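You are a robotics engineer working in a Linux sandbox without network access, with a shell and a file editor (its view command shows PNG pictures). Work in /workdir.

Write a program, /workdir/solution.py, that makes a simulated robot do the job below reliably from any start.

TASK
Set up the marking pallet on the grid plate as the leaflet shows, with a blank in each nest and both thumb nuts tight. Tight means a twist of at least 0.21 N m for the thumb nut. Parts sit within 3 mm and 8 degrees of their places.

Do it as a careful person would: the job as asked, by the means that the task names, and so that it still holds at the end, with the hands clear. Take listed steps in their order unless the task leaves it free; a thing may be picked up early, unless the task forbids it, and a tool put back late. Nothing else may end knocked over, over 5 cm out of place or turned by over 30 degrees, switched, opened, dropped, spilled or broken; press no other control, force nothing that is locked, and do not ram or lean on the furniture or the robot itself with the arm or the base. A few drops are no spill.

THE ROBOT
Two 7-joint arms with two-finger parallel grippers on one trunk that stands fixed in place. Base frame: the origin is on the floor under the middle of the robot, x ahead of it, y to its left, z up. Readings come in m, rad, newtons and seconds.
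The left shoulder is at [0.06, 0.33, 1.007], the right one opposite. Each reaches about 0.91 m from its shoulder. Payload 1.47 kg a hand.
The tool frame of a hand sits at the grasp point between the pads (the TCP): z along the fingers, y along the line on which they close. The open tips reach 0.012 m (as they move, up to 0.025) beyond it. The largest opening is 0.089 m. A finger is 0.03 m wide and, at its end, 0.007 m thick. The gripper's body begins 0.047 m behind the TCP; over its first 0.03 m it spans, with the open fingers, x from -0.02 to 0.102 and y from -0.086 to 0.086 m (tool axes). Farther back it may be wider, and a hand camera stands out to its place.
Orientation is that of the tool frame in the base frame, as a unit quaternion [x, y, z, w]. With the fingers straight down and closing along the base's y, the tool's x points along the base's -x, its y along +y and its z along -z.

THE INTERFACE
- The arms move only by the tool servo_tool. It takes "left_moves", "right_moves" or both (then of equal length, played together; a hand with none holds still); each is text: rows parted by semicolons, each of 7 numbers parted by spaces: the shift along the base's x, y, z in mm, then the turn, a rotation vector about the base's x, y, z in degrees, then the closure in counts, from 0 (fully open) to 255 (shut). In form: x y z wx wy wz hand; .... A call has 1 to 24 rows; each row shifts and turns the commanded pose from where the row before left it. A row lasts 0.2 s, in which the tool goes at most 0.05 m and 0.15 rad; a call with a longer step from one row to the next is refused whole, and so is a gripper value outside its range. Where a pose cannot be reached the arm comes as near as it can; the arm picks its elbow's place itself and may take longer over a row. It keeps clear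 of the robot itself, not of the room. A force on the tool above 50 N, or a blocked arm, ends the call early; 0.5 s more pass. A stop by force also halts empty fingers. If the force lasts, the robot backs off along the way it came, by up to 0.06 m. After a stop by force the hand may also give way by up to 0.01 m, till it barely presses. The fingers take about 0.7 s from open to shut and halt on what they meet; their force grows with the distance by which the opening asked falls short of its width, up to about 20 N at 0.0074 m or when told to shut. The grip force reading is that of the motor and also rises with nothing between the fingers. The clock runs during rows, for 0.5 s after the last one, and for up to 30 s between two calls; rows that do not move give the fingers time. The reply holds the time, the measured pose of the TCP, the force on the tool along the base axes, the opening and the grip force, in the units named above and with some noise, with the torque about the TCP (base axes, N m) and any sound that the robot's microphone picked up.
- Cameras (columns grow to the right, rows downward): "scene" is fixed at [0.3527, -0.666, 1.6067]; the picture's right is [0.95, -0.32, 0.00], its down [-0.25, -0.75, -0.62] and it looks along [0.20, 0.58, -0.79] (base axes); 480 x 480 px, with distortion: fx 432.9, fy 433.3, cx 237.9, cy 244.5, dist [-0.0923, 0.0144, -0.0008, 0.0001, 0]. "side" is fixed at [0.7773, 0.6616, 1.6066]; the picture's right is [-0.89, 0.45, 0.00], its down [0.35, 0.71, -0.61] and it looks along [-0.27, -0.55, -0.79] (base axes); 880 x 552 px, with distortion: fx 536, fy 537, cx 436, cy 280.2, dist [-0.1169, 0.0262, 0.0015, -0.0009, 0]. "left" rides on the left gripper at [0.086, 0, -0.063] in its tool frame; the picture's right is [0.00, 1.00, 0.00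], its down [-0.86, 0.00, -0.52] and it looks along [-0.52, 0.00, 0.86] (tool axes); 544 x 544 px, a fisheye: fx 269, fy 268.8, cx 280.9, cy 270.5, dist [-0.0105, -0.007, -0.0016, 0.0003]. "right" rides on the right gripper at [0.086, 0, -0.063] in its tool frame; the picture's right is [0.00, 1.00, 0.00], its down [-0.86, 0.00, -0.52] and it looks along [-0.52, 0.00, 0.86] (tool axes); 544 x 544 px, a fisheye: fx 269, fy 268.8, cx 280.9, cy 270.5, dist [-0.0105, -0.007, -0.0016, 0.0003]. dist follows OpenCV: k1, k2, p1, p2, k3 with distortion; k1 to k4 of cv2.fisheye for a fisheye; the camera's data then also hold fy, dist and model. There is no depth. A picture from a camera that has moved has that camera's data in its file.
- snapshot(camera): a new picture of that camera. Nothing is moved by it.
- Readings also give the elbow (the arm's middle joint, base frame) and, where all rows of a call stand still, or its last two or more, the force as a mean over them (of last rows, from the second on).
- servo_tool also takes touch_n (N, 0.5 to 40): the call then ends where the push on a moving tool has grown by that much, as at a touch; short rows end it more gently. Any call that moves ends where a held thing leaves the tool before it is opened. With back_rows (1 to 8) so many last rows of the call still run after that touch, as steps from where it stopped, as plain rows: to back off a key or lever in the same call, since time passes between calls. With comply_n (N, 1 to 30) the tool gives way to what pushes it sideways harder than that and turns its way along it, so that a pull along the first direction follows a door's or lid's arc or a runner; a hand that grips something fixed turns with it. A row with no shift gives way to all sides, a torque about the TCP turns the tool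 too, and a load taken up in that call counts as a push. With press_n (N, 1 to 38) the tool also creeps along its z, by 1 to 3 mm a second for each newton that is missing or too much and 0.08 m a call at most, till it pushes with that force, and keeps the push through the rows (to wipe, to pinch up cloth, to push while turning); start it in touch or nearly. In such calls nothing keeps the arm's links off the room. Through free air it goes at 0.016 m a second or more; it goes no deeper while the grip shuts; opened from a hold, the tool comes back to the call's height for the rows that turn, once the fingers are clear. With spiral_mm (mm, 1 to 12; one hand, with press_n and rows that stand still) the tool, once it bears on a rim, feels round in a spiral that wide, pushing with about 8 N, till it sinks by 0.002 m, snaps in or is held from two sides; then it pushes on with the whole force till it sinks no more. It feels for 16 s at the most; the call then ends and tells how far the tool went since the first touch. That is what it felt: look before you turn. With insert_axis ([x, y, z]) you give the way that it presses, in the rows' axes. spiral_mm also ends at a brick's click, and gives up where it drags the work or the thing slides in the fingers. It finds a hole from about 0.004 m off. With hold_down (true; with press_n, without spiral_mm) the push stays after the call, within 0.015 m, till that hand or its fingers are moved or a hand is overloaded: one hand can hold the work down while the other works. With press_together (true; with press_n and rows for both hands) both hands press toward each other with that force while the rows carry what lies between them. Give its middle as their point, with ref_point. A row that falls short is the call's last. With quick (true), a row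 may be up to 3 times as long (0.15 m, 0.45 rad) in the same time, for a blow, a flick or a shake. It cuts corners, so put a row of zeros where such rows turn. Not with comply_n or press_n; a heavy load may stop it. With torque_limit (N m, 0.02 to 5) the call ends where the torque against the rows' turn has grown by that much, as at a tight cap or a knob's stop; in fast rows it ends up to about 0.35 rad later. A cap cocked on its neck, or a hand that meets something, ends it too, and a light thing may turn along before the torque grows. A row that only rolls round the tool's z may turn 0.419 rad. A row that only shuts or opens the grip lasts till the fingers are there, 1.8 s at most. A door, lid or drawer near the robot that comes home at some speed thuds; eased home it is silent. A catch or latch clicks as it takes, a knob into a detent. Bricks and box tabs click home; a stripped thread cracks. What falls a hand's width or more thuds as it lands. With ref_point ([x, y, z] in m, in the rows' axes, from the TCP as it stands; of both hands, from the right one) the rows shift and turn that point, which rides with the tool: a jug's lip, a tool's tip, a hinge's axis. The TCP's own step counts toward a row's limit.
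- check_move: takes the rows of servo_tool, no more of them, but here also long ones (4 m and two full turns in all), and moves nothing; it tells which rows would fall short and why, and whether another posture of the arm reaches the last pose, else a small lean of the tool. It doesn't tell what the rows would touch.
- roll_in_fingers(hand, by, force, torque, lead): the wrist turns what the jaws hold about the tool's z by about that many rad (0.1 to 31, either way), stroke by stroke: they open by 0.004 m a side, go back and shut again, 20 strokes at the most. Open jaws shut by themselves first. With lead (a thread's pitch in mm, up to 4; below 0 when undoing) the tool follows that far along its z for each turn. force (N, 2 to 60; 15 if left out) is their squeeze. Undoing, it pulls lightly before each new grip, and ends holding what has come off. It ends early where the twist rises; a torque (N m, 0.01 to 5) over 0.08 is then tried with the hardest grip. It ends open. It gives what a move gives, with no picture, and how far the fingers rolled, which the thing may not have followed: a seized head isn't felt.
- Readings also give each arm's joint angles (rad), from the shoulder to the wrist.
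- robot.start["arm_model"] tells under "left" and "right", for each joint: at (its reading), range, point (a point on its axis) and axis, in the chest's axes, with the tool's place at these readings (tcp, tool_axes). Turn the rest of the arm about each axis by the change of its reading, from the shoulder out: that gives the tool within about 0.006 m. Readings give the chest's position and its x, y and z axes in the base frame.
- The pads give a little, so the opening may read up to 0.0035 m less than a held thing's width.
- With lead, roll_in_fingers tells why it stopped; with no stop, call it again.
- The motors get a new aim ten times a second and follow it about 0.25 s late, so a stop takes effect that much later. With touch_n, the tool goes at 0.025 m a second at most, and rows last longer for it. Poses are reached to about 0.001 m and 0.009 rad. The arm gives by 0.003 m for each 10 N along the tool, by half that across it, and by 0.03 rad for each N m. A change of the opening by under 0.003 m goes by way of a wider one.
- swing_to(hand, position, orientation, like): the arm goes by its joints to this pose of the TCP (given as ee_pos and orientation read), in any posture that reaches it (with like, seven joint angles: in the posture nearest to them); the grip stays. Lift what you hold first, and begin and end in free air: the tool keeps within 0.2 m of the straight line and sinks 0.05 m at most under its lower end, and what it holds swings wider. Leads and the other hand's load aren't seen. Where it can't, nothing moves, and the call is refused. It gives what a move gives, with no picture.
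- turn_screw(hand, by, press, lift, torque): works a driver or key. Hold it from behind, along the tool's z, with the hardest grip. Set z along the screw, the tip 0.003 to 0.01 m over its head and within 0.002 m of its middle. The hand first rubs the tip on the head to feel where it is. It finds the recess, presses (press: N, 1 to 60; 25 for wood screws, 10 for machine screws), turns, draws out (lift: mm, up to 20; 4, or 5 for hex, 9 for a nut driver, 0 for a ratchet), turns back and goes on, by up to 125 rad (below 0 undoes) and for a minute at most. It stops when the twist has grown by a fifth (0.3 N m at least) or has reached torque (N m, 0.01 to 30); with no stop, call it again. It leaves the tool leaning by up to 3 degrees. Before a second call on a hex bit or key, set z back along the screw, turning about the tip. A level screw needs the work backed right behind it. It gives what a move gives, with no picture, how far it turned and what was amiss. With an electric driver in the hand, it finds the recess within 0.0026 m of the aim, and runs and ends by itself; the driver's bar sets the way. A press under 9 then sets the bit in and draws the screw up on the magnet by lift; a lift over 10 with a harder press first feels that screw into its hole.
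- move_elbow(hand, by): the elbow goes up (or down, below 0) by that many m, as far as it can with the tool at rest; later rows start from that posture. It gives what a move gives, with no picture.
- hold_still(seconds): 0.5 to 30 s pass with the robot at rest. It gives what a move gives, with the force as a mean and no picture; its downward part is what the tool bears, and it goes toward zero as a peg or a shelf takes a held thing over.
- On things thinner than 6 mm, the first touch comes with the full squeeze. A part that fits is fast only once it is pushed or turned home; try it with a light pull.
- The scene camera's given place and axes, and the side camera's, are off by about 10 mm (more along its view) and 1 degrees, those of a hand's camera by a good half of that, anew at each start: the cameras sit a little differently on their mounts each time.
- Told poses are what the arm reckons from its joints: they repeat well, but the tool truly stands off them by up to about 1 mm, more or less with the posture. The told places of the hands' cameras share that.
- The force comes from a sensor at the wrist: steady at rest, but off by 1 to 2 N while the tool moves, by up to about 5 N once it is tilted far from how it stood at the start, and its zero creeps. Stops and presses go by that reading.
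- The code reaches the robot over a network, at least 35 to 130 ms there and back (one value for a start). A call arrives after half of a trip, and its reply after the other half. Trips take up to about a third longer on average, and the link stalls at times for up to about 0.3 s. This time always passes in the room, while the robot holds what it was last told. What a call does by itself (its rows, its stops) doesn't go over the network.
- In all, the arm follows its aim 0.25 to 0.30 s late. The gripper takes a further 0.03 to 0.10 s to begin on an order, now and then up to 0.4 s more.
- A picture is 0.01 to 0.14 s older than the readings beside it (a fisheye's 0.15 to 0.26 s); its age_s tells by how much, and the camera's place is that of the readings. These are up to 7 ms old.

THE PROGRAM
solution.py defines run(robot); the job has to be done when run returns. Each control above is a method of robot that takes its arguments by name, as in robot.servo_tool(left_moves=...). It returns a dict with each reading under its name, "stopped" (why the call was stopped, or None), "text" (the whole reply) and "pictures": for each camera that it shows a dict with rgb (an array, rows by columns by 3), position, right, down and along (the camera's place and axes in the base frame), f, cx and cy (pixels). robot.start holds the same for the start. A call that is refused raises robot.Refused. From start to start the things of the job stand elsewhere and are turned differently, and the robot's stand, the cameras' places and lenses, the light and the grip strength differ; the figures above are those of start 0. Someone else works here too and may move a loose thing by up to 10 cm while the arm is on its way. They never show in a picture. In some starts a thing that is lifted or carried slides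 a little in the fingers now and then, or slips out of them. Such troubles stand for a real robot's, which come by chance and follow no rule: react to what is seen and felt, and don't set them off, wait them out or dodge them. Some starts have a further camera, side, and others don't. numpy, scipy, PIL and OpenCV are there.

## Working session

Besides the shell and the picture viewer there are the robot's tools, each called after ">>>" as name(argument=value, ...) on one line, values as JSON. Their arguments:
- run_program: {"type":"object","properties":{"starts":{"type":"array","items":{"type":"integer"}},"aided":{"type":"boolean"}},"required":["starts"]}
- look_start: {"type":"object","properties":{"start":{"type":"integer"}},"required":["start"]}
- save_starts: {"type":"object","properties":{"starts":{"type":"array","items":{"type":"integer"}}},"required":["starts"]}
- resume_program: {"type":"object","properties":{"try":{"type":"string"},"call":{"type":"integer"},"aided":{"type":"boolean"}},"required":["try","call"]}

Start 0 reads:
time_s: 0.0
left_ee_pos: [0.4297, 0.1703, 1.0524]
left_orientation: [-0.001, 1.0, 0.0, -0.001]
left_wrist_force: [0.0, 0.0, 0.0]
left_wrist_torque: [0.0, 0.0, 0.0]
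left_opening: 0.0888
left_grip_force: 0.1
left_joint angles: [0.691, -0.265, -0.248, 2.061, -0.065, 1.34, -2.674]
left_elbow: [0.0471, 0.3581, 1.3028]
right_ee_pos: [0.4217, -0.1905, 1.0548]
right_orientation: [-0.002, 1.0, -0.003, 0.002]
right_wrist_force: [0.0, 0.0, 0.0]
right_wrist_torque: [0.0, 0.0, 0.0]
right_opening: 0.0888
right_grip_force: 0.2
right_joint angles: [1.431, -0.518, -0.836, 2.089, -0.386, 1.429, -2.423]
right_elbow: [0.083, -0.4489, 1.279]
chest position: [-0.0, -0.0001, 1.0071]
chest axes: [[1.0, 0.0004, 0.0], [-0.0004, 1.0, 0.0], [0.0, 0.0, 1.0]]
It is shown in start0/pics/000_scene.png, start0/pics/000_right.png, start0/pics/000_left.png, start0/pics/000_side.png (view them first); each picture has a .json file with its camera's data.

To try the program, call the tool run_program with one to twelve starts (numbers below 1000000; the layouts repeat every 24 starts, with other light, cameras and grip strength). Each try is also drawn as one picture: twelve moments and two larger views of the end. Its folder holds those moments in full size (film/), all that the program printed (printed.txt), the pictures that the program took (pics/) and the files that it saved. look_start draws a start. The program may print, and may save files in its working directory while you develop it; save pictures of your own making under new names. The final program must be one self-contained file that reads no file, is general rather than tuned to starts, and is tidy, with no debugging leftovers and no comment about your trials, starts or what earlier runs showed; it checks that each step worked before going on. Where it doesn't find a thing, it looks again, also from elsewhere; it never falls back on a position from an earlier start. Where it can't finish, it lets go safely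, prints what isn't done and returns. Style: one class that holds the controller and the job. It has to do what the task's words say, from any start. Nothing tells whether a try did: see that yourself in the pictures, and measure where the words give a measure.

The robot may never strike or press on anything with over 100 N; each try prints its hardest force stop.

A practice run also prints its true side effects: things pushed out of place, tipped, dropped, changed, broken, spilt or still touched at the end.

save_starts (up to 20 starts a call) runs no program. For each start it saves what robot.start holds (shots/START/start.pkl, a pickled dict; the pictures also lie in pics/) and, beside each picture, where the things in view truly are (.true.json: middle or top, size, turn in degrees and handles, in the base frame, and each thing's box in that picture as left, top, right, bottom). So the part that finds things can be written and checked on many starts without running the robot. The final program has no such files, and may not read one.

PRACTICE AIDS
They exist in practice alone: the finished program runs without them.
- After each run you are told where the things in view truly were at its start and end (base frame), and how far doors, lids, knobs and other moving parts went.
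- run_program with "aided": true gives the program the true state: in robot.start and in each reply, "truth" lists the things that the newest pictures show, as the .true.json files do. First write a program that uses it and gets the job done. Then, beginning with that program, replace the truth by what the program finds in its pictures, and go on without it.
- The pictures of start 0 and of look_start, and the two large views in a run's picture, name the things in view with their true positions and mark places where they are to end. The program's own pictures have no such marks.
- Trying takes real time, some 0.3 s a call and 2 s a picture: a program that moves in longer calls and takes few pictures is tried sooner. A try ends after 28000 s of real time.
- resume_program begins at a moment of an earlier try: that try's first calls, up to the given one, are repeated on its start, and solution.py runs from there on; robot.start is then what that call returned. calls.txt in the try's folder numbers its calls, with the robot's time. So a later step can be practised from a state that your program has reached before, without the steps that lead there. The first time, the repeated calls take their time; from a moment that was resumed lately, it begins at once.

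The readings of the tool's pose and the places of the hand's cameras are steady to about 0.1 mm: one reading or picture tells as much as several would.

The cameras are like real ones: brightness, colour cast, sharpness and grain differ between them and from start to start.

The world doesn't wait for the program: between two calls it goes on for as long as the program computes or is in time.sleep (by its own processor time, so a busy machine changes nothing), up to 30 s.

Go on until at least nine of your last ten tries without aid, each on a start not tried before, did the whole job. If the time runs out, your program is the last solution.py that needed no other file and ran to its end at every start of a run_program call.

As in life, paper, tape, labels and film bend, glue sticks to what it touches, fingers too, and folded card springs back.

```bash
cd /workdir; ls -laR . | head -60; cat start0/pics/*.json
```

```text
.:
total 16
drwxr-xr-x  4 agent agent 4096 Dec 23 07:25 .
drwxr-xr-x 22 root  root  4096 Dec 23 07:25 ..
drwxr-xr-x  2 agent agent 4096 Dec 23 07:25 pics
drwxr-xr-x  3 agent agent 4096 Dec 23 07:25 start0

./pics:
total 8
drwxr-xr-x 2 agent agent 4096 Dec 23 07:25 .
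drwxr-xr-x 4 agent agent 4096 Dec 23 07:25 ..

./start0:
total 12
drwxr-xr-x 3 agent agent 4096 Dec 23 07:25 .
drwxr-xr-x 4 agent agent 4096 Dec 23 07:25 ..
drwxr-xr-x 2 agent agent 4096 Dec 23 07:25 pics

./start0/pics:
total 1784
drwxr-xr-x 2 agent agent   4096 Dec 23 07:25 .
drwxr-xr-x 3 agent agent   4096 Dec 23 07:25 ..
-rw-r--r-- 1 agent agent    272 Jan  1  1970 000_left.json
-rw-r--r-- 1 agent agent 425347 Jan  1  1970 000_left.png
-rw-r--r-- 1 agent agent    275 Jan  1  1970 000_right.json
-rw-r--r-- 1 agent agent 398472 Jan  1  1970 000_right.png
-rw-r--r-- 1 agent agent    276 Jan  1  1970 000_scene.json
-rw-r--r-- 1 agent agent 342553 Jan  1  1970 000_scene.png
-rw-r--r-- 1 agent agent    277 Jan  1  1970 000_side.json
-rw-r--r-- 1 agent agent 630222 Jan  1  1970 000_side.png
{"position": [0.3452, 0.1705, 1.1156], "right": [-0.0031, 1.0, -0.0006], "down": [0.8576, 0.003, 0.5142], "along": [0.5142, 0.0011, -0.8576], "f": 269.0, "cx": 280.9, "cy": 270.5, "fy": 268.8, "dist": [-0.0105, -0.007, -0.0016, 0.0003], "model": "fisheye", "age_s": 0.194}{"position": [0.3349, -0.1899, 1.1181], "right": [-0.0048, 1.0, -0.0051], "down": [0.8545, 0.0067, 0.5193], "along": [0.5193, -0.0018, -0.8546], "f": 269.0, "cx": 280.9, "cy": 270.5, "fy": 268.8, "dist": [-0.0105, -0.007, -0.0016, 0.0003], "model": "fisheye", "age_s": 0.232}{"position": [0.3527, -0.666, 1.6067], "right": [0.9472, -0.3207, 0.0], "down": [-0.2526, -0.746, -0.6162], "along": [0.1976, 0.5837, -0.7876], "f": 432.9, "cx": 237.9, "cy": 244.5, "fy": 433.3, "dist": [-0.0923, 0.0144, -0.0008, 0.0001, 0], "model": "radial", "age_s": 0.105}{"position": [0.7773, 0.6616, 1.6066], "right": [-0.8942, 0.4476, 0.0], "down": [0.3534, 0.7059, -0.6139], "along": [-0.2748, -0.5489, -0.7894], "f": 536.0, "cx": 436.0, "cy": 280.2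, "fy": 537.0, "dist": [-0.1169, 0.0262, 0.0015, -0.0009, 0], "model": "radial", "age_s": 0.119}
```

View /workdir/start0/pics/000_scene.png

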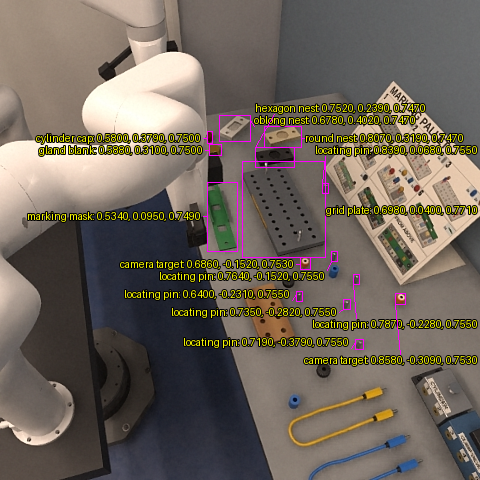

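View /workdir/start0/pics/000_right.png

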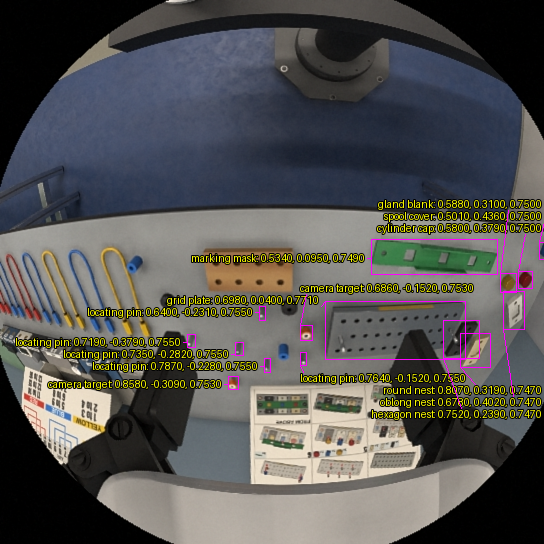

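View /workdir/start0/pics/000_left.png

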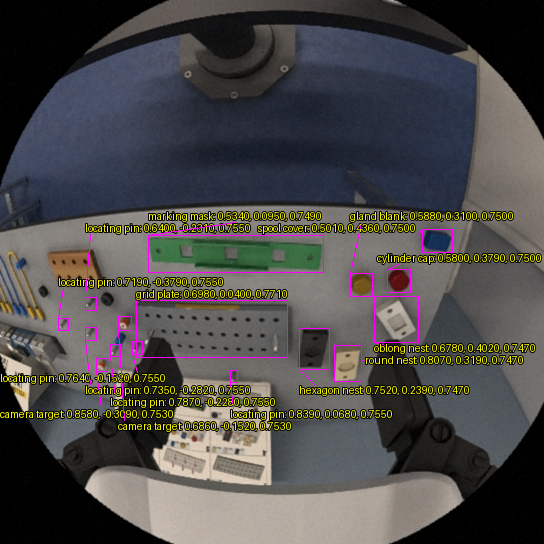

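View /workdir/start0/pics/000_side.png

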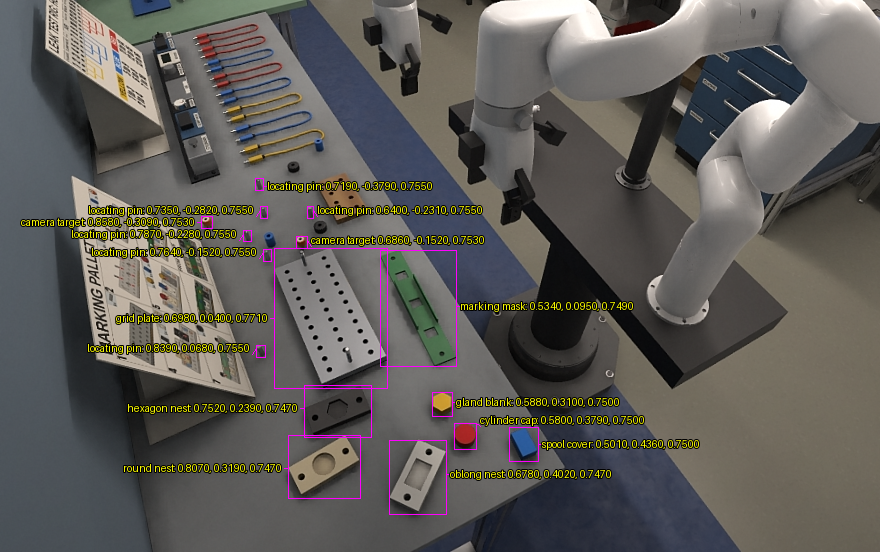

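>>> save_starts(starts=[0,1,2,3,4,5,6,7,8,9,10,11,12,13,14,15,16,17,18,19])

```text
shots/0: start.pkl, pics/000_scene.true.json, pics/000_right.true.json, pics/000_left.true.json, pics/000_side.true.json
shots/1: start.pkl, pics/000_scene.true.json, pics/000_right.true.json, pics/000_left.true.json, pics/000_side.true.json
shots/2: start.pkl, pics/000_scene.true.json, pics/000_right.true.json, pics/000_left.true.json, pics/000_side.true.json
shots/3: start.pkl, pics/000_scene.true.json, pics/000_right.true.json, pics/000_left.true.json, pics/000_side.true.json
shots/4: start.pkl, pics/000_scene.true.json, pics/000_right.true.json, pics/000_left.true.json, pics/000_side.true.json
shots/5: start.pkl, pics/000_scene.true.json, pics/000_right.true.json, pics/000_left.true.json, pics/000_side.true.json
shots/6: start.pkl, pics/000_scene.true.json, pics/000_right.true.json, pics/000_left.true.json, pics/000_side.true.json
shots/7: start.pkl, pics/000_scene.true.json, pics/000_right.true.json, pics/000_left.true.json, pics/000_side.true.json
shots/8: start.pkl, pics/000_scene.true.json, pics/000_right.true.json, pics/000_left.true.json, pics/000_side.true.json
shots/9: start.pkl, pics/000_scene.true.json, pics/000_right.true.json, pics/000_left.true.json, pics/000_side.true.json
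shots/10: start.pkl, pics/000_scene.true.json, pics/000_right.true.json, pics/000_left.true.json, pics/000_side.true.json
shots/11: start.pkl, pics/000_scene.true.json, pics/000_right.true.json, pics/000_left.true.json, pics/000_side.true.json
shots/12: start.pkl, pics/000_scene.true.json, pics/000_right.true.json, pics/000_left.true.json, pics/000_side.true.json
shots/13: start.pkl, pics/000_scene.true.json, pics/000_right.true.json, pics/000_left.true.json, pics/000_side.true.json
shots/14: start.pkl, pics/000_scene.true.json, pics/000_right.true.json, pics/000_left.true.json, pics/000_side.true.json
shots/15: start.pkl, pics/000_scene.true.json, pics/000_right.true.json, pics/000_left.true.json, pics/000_side.true.json
shots/16: start.pkl, pics/000_scene.true.json, pics/000_right.true.json, pics/000_left.true.json, pics/000_side.true.json
shots/17: start.pkl, pics/000_scene.true.json, pics/000_right.true.json, pics/000_left.true.json, pics/000_side.true.json
shots/18: start.pkl, pics/000_scene.true.json, pics/000_right.true.json, pics/000_left.true.json, pics/000_side.true.json
shots/19: start.pkl, pics/000_scene.true.json, pics/000_right.true.json, pics/000_left.true.json, pics/000_side.true.json
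```

```bash
cd /workdir; nproc; free -g; python3 -c "
import sys, numpy, scipy, cv2, PIL; print(sys.version, numpy.__version__, scipy.__version__, cv2.__version__, PIL.__version__)"; pip list 2>/dev/null
```

```text
2
               total        used        free      shared  buff/cache   available
Mem:               3           0           3           0           0           3
Swap:              0           0           0
3.13.15 (main, Aug  5 2026, 12:25:43) [GCC 15.3.0] 2.3.5 1.16.1 4.12.0 12.3.0
```

>>> save_starts(starts=[20,21,22,23])

```text
shots/20: start.pkl, pics/000_scene.true.json, pics/000_right.true.json, pics/000_left.true.json, pics/000_side.true.json
shots/21: start.pkl, pics/000_scene.true.json, pics/000_right.true.json, pics/000_left.true.json, pics/000_side.true.json
shots/22: start.pkl, pics/000_scene.true.json, pics/000_right.true.json, pics/000_left.true.json, pics/000_side.true.json
shots/23: start.pkl, pics/000_scene.true.json, pics/000_right.true.json, pics/000_left.true.json, pics/000_side.true.json
```

```bash
cd /workdir; ls shots/0 shots/0/pics; cat shots/0/pics/000_side.true.json; echo; python3 -c "
import pickle
d=pickle.load(open('shots/0/start.pkl','rb'))
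for k,v in d.items():
    if k=='pictures':
        for c,p in v.items(): print(c,{a:(b.shape if hasattr(b,'shape') else b) for a,b in p.items()})
    else: print(k,repr(v))
"
```

```text
shots/0:
pics
start.pkl

shots/0/pics:
000_left.json
000_left.png
000_left.true.json
000_right.json
000_right.png
000_right.true.json
000_scene.json
000_scene.png
000_scene.true.json
000_side.json
000_side.png
000_side.true.json
{"time_s": 0.0, "things": [{"name": "grid plate", "centre": [0.698, 0.04, 0.771], "size": [0.29, 0.124, 0.061], "yaw": -90.0, "tilt": 0, "foot_top_z": [0.74, 0.801], "box": [274, 248, 387, 388]}, {"name": "locating pin", "centre": [0.764, -0.152, 0.755], "size": [0.01, 0.01, 0.03], "yaw": -127.0, "tilt": 0, "foot_top_z": [0.74, 0.77], "box": [263, 249, 271, 261]}, {"name": "locating pin", "centre": [0.719, -0.379, 0.755], "size": [0.01, 0.01, 0.03], "yaw": -43.0, "tilt": 0, "foot_top_z": [0.74, 0.77], "box": [255, 178, 263, 190]}, {"name": "locating pin", "centre": [0.735, -0.282, 0.755], "size": [0.01, 0.01, 0.03], "yaw": -116.0, "tilt": 0, "foot_top_z": [0.74, 0.77], "box": [260, 206, 267, 218]}, {"name": "locating pin", "centre": [0.64, -0.231, 0.755], "size": [0.01, 0.01, 0.03], "yaw": -162.0, "tilt": 0, "foot_top_z": [0.74, 0.77], "box": [307, 206, 313, 218]}, {"name": "locating pin", "centre": [0.787, -0.228, 0.755], "size": [0.01, 0.01, 0.03], "yaw": -30.0, "tilt": 0, "foot_top_z": [0.74, 0.77], "box": [243, 230, 251, 241]}, {"name": "locating pin", "centre": [0.839, 0.068, 0.755], "size": [0.01, 0.01, 0.03], "yaw": -94.0, "tilt": 0, "foot_top_z": [0.74, 0.77], "box": [256, 345, 265, 357]}, {"name": "camera target", "centre": [0.858, -0.309, 0.753], "size": [0.02, 0.02, 0.027], "yaw": -111.0, "tilt": 0, "foot_top_z": [0.74, 0.767], "box": [201, 216, 212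, 228]}, {"name": "camera target", "centre": [0.686, -0.152, 0.753], "size": [0.02, 0.02, 0.027], "yaw": -34.0, "tilt": 0, "foot_top_z": [0.74, 0.767], "box": [296, 236, 307, 248]}, {"name": "round nest", "centre": [0.807, 0.319, 0.747], "size": [0.05, 0.104, 0.014], "yaw": -84.0, "tilt": 0, "foot_top_z": [0.74, 0.754], "box": [288, 435, 360, 498]}, {"name": "cylinder cap", "centre": [0.58, 0.379, 0.75], "size": [0.036, 0.036, 0.02], "yaw": 55.0, "tilt": 0, "foot_top_z": [0.74, 0.76], "box": [454, 423, 476, 449]}, {"name": "oblong nest", "centre": [0.678, 0.402, 0.747], "size": [0.05, 0.104, 0.014], "yaw": -52.0, "tilt": 0, "foot_top_z": [0.74, 0.754], "box": [389, 440, 446, 514]}, {"name": "spool cover", "centre": [0.501, 0.436, 0.75], "size": [0.028, 0.044, 0.02], "yaw": -5.0, "tilt": 0, "foot_top_z": [0.74, 0.76], "box": [509, 427, 538, 461]}, {"name": "hexagon nest", "centre": [0.752, 0.239, 0.747], "size": [0.05, 0.104, 0.014], "yaw": -92.0, "tilt": 0, "foot_top_z": [0.74, 0.754], "box": [304, 385, 371, 437]}, {"name": "gland blank", "centre": [0.588, 0.31, 0.75], "size": [0.032, 0.037, 0.02], "yaw": 91.0, "tilt": 0, "foot_top_z": [0.74, 0.76], "box": [432, 392, 452, 416]}, {"name": "marking mask", "centre": [0.534, 0.095, 0.749], "size": [0.284, 0.044, 0.018], "yaw": -93.0, "tilt": 0, "foot_top_z": [0.74, 0.758], "box": [380, 250, 456, 366]}]}
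stopped None
text 'time_s: 0.0\nleft_ee_pos: [0.4297, 0.1703, 1.0524]\nleft_orientation: [-0.001, 1.0, 0.0, -0.001]\nleft_wrist_force: [0.0, 0.0, 0.0]\nleft_wrist_torque: [0.0, 0.0, 0.0]\nleft_opening: 0.0888\nleft_grip_force: 0.1\nleft_joint angles: [0.691, -0.265, -0.248, 2.061, -0.065, 1.34, -2.674]\nleft_elbow: [0.0471, 0.3581, 1.3028]\nright_ee_pos: [0.4217, -0.1905, 1.0548]\nright_orientation: [-0.002, 1.0, -0.003, 0.002]\nright_wrist_force: [0.0, 0.0, 0.0]\nright_wrist_torque: [0.0, 0.0, 0.0]\nright_opening: 0.0888\nright_grip_force: 0.2\nright_joint angles: [1.431, -0.518, -0.836, 2.089, -0.386, 1.429, -2.423]\nright_elbow: [0.083, -0.4489, 1.279]\nchest position: [-0.0, -0.0001, 1.0071]\nchest axes: [[1.0, 0.0004, 0.0], [-0.0004, 1.0, 0.0], [0.0, 0.0, 1.0]]'
time_s 0.0
left_ee_pos [0.4297, 0.1703, 1.0524]
left_orientation [-0.001, 1.0, 0.0, -0.001]
left_wrist_force [0.0, 0.0, 0.0]
left_wrist_torque [0.0, 0.0, 0.0]
left_opening 0.0888
left_grip_force 0.1
left_joint angles [0.691, -0.265, -0.248, 2.061, -0.065, 1.34, -2.674]
left_elbow [0.0471, 0.3581, 1.3028]
right_ee_pos [0.4217, -0.1905, 1.0548]
right_orientation [-0.002, 1.0, -0.003, 0.002]
right_wrist_force [0.0, 0.0, 0.0]
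right_wrist_torque [0.0, 0.0, 0.0]
right_opening 0.0888
right_grip_force 0.2
right_joint angles [1.431, -0.518, -0.836, 2.089, -0.386, 1.429, -2.423]
right_elbow [0.083, -0.4489, 1.279]
chest position [-0.0, -0.0001, 1.0071]
chest axes [[1.0, 0.0004, 0.0], [-0.0004, 1.0, 0.0], [0.0, 0.0, 1.0]]
scene {'position': (3,), 'right': (3,), 'down': (3,), 'along': (3,), 'f': 432.9, 'cx': 237.9, 'cy': 244.5, 'fy': 433.3, 'dist': (5,), 'model': 'radial', 'age_s': 0.105, 'rgb': (480, 480, 3)}
right {'position': (3,), 'right': (3,), 'down': (3,), 'along': (3,), 'f': 269.0, 'cx': 280.9, 'cy': 270.5, 'fy': 268.8, 'dist': (4,), 'model': 'fisheye', 'age_s': 0.232, 'rgb': (544, 544, 3)}
left {'position': (3,), 'right': (3,), 'down': (3,), 'along': (3,), 'f': 269.0, 'cx': 280.9, 'cy': 270.5, 'fy': 268.8, 'dist': (4,), 'model': 'fisheye', 'age_s': 0.194, 'rgb': (544, 544, 3)}
side {'position': (3,), 'right': (3,), 'down': (3,), 'along': (3,), 'f': 536.0, 'cx': 436.0, 'cy': 280.2, 'fy': 537.0, 'dist': (5,), 'model': 'radial', 'age_s': 0.119, 'rgb': (552, 880, 3)}
arm_model {'left': {'at': [0.69098, -0.26581, -0.24819, 2.06211, -0.06545, 1.34059, -2.67402], 'range': [[-3.05433, 3.05433], [-2.02458, 2.05949], [-3.05433, 3.05433], [-0.05236, 3.15905], [-3.05433, 3.05433], [-1.65806, 3.10669], [-3.05433, 3.05433]], 'point': [[0.06, 0.33, 0.0], [0.06, 0.33, 0.0], [0.0007, 0.3791, 0.2827], [0.0467, 0.3577, 0.2961], [0.3626, 0.2043, 0.2924], [0.3626, 0.2043, 0.2924], [0.4302, 0.1702, 0.1952]], 'axis': [[0.0, 0.0, -1.0], [0.6373, 0.7706, 0.0], [0.2025, -0.1675, -0.9649], [0.4352, 0.898, -0.0645], [-0.869, 0.4378, 0.2306], [0.4497, 0.8932, -0.001], [0.0025, -0.0002, 1.0]], 'slides': [False, False, False, False, False, False, False], 'tcp': [0.4299, 0.1702, 0.0454], 'tool_axes': [[-1.0, -0.0012, 0.0025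], [-0.0012, 1.0, 0.0002], [-0.0025, 0.0002, -1.0]]}, 'right': {'at': [1.4303, -0.51784, -0.83584, 2.08846, -0.38537, 1.42942, -2.42269], 'range': [[-3.05433, 3.05433], [-2.02458, 2.05949], [-3.05433, 3.05433], [-0.05236, 3.15905], [-3.05433, 3.05433], [-1.65806, 3.10669], [-3.05433, 3.05433]], 'point': [[0.06, -0.33, 0.0], [0.06, -0.33, 0.0], [0.0397, -0.4736, 0.2546], [0.0825, -0.4488, 0.272], [0.3638, -0.2398, 0.2948], [0.3638, -0.2398, 0.2948], [0.4212, -0.19, 0.1977]], 'axis': [[0.0, 0.0, 1.0], [-0.9901, 0.14, 0.0], [-0.0693, -0.4901, 0.8689], [-0.5736, 0.7322, 0.3672], [0.7435, 0.6535, -0.1416], [-0.6608, 0.7506, -0.0053], [0.003, -0.0044, -1.0]], 'slides': [False, False, False, False, False, False, False], 'tcp': [0.4216, -0.1907, 0.0479], 'tool_axes': [[-1.0, -0.003, -0.003], [-0.003, 1.0, -0.0045], [0.003, -0.0044, -1.0]]}}
```

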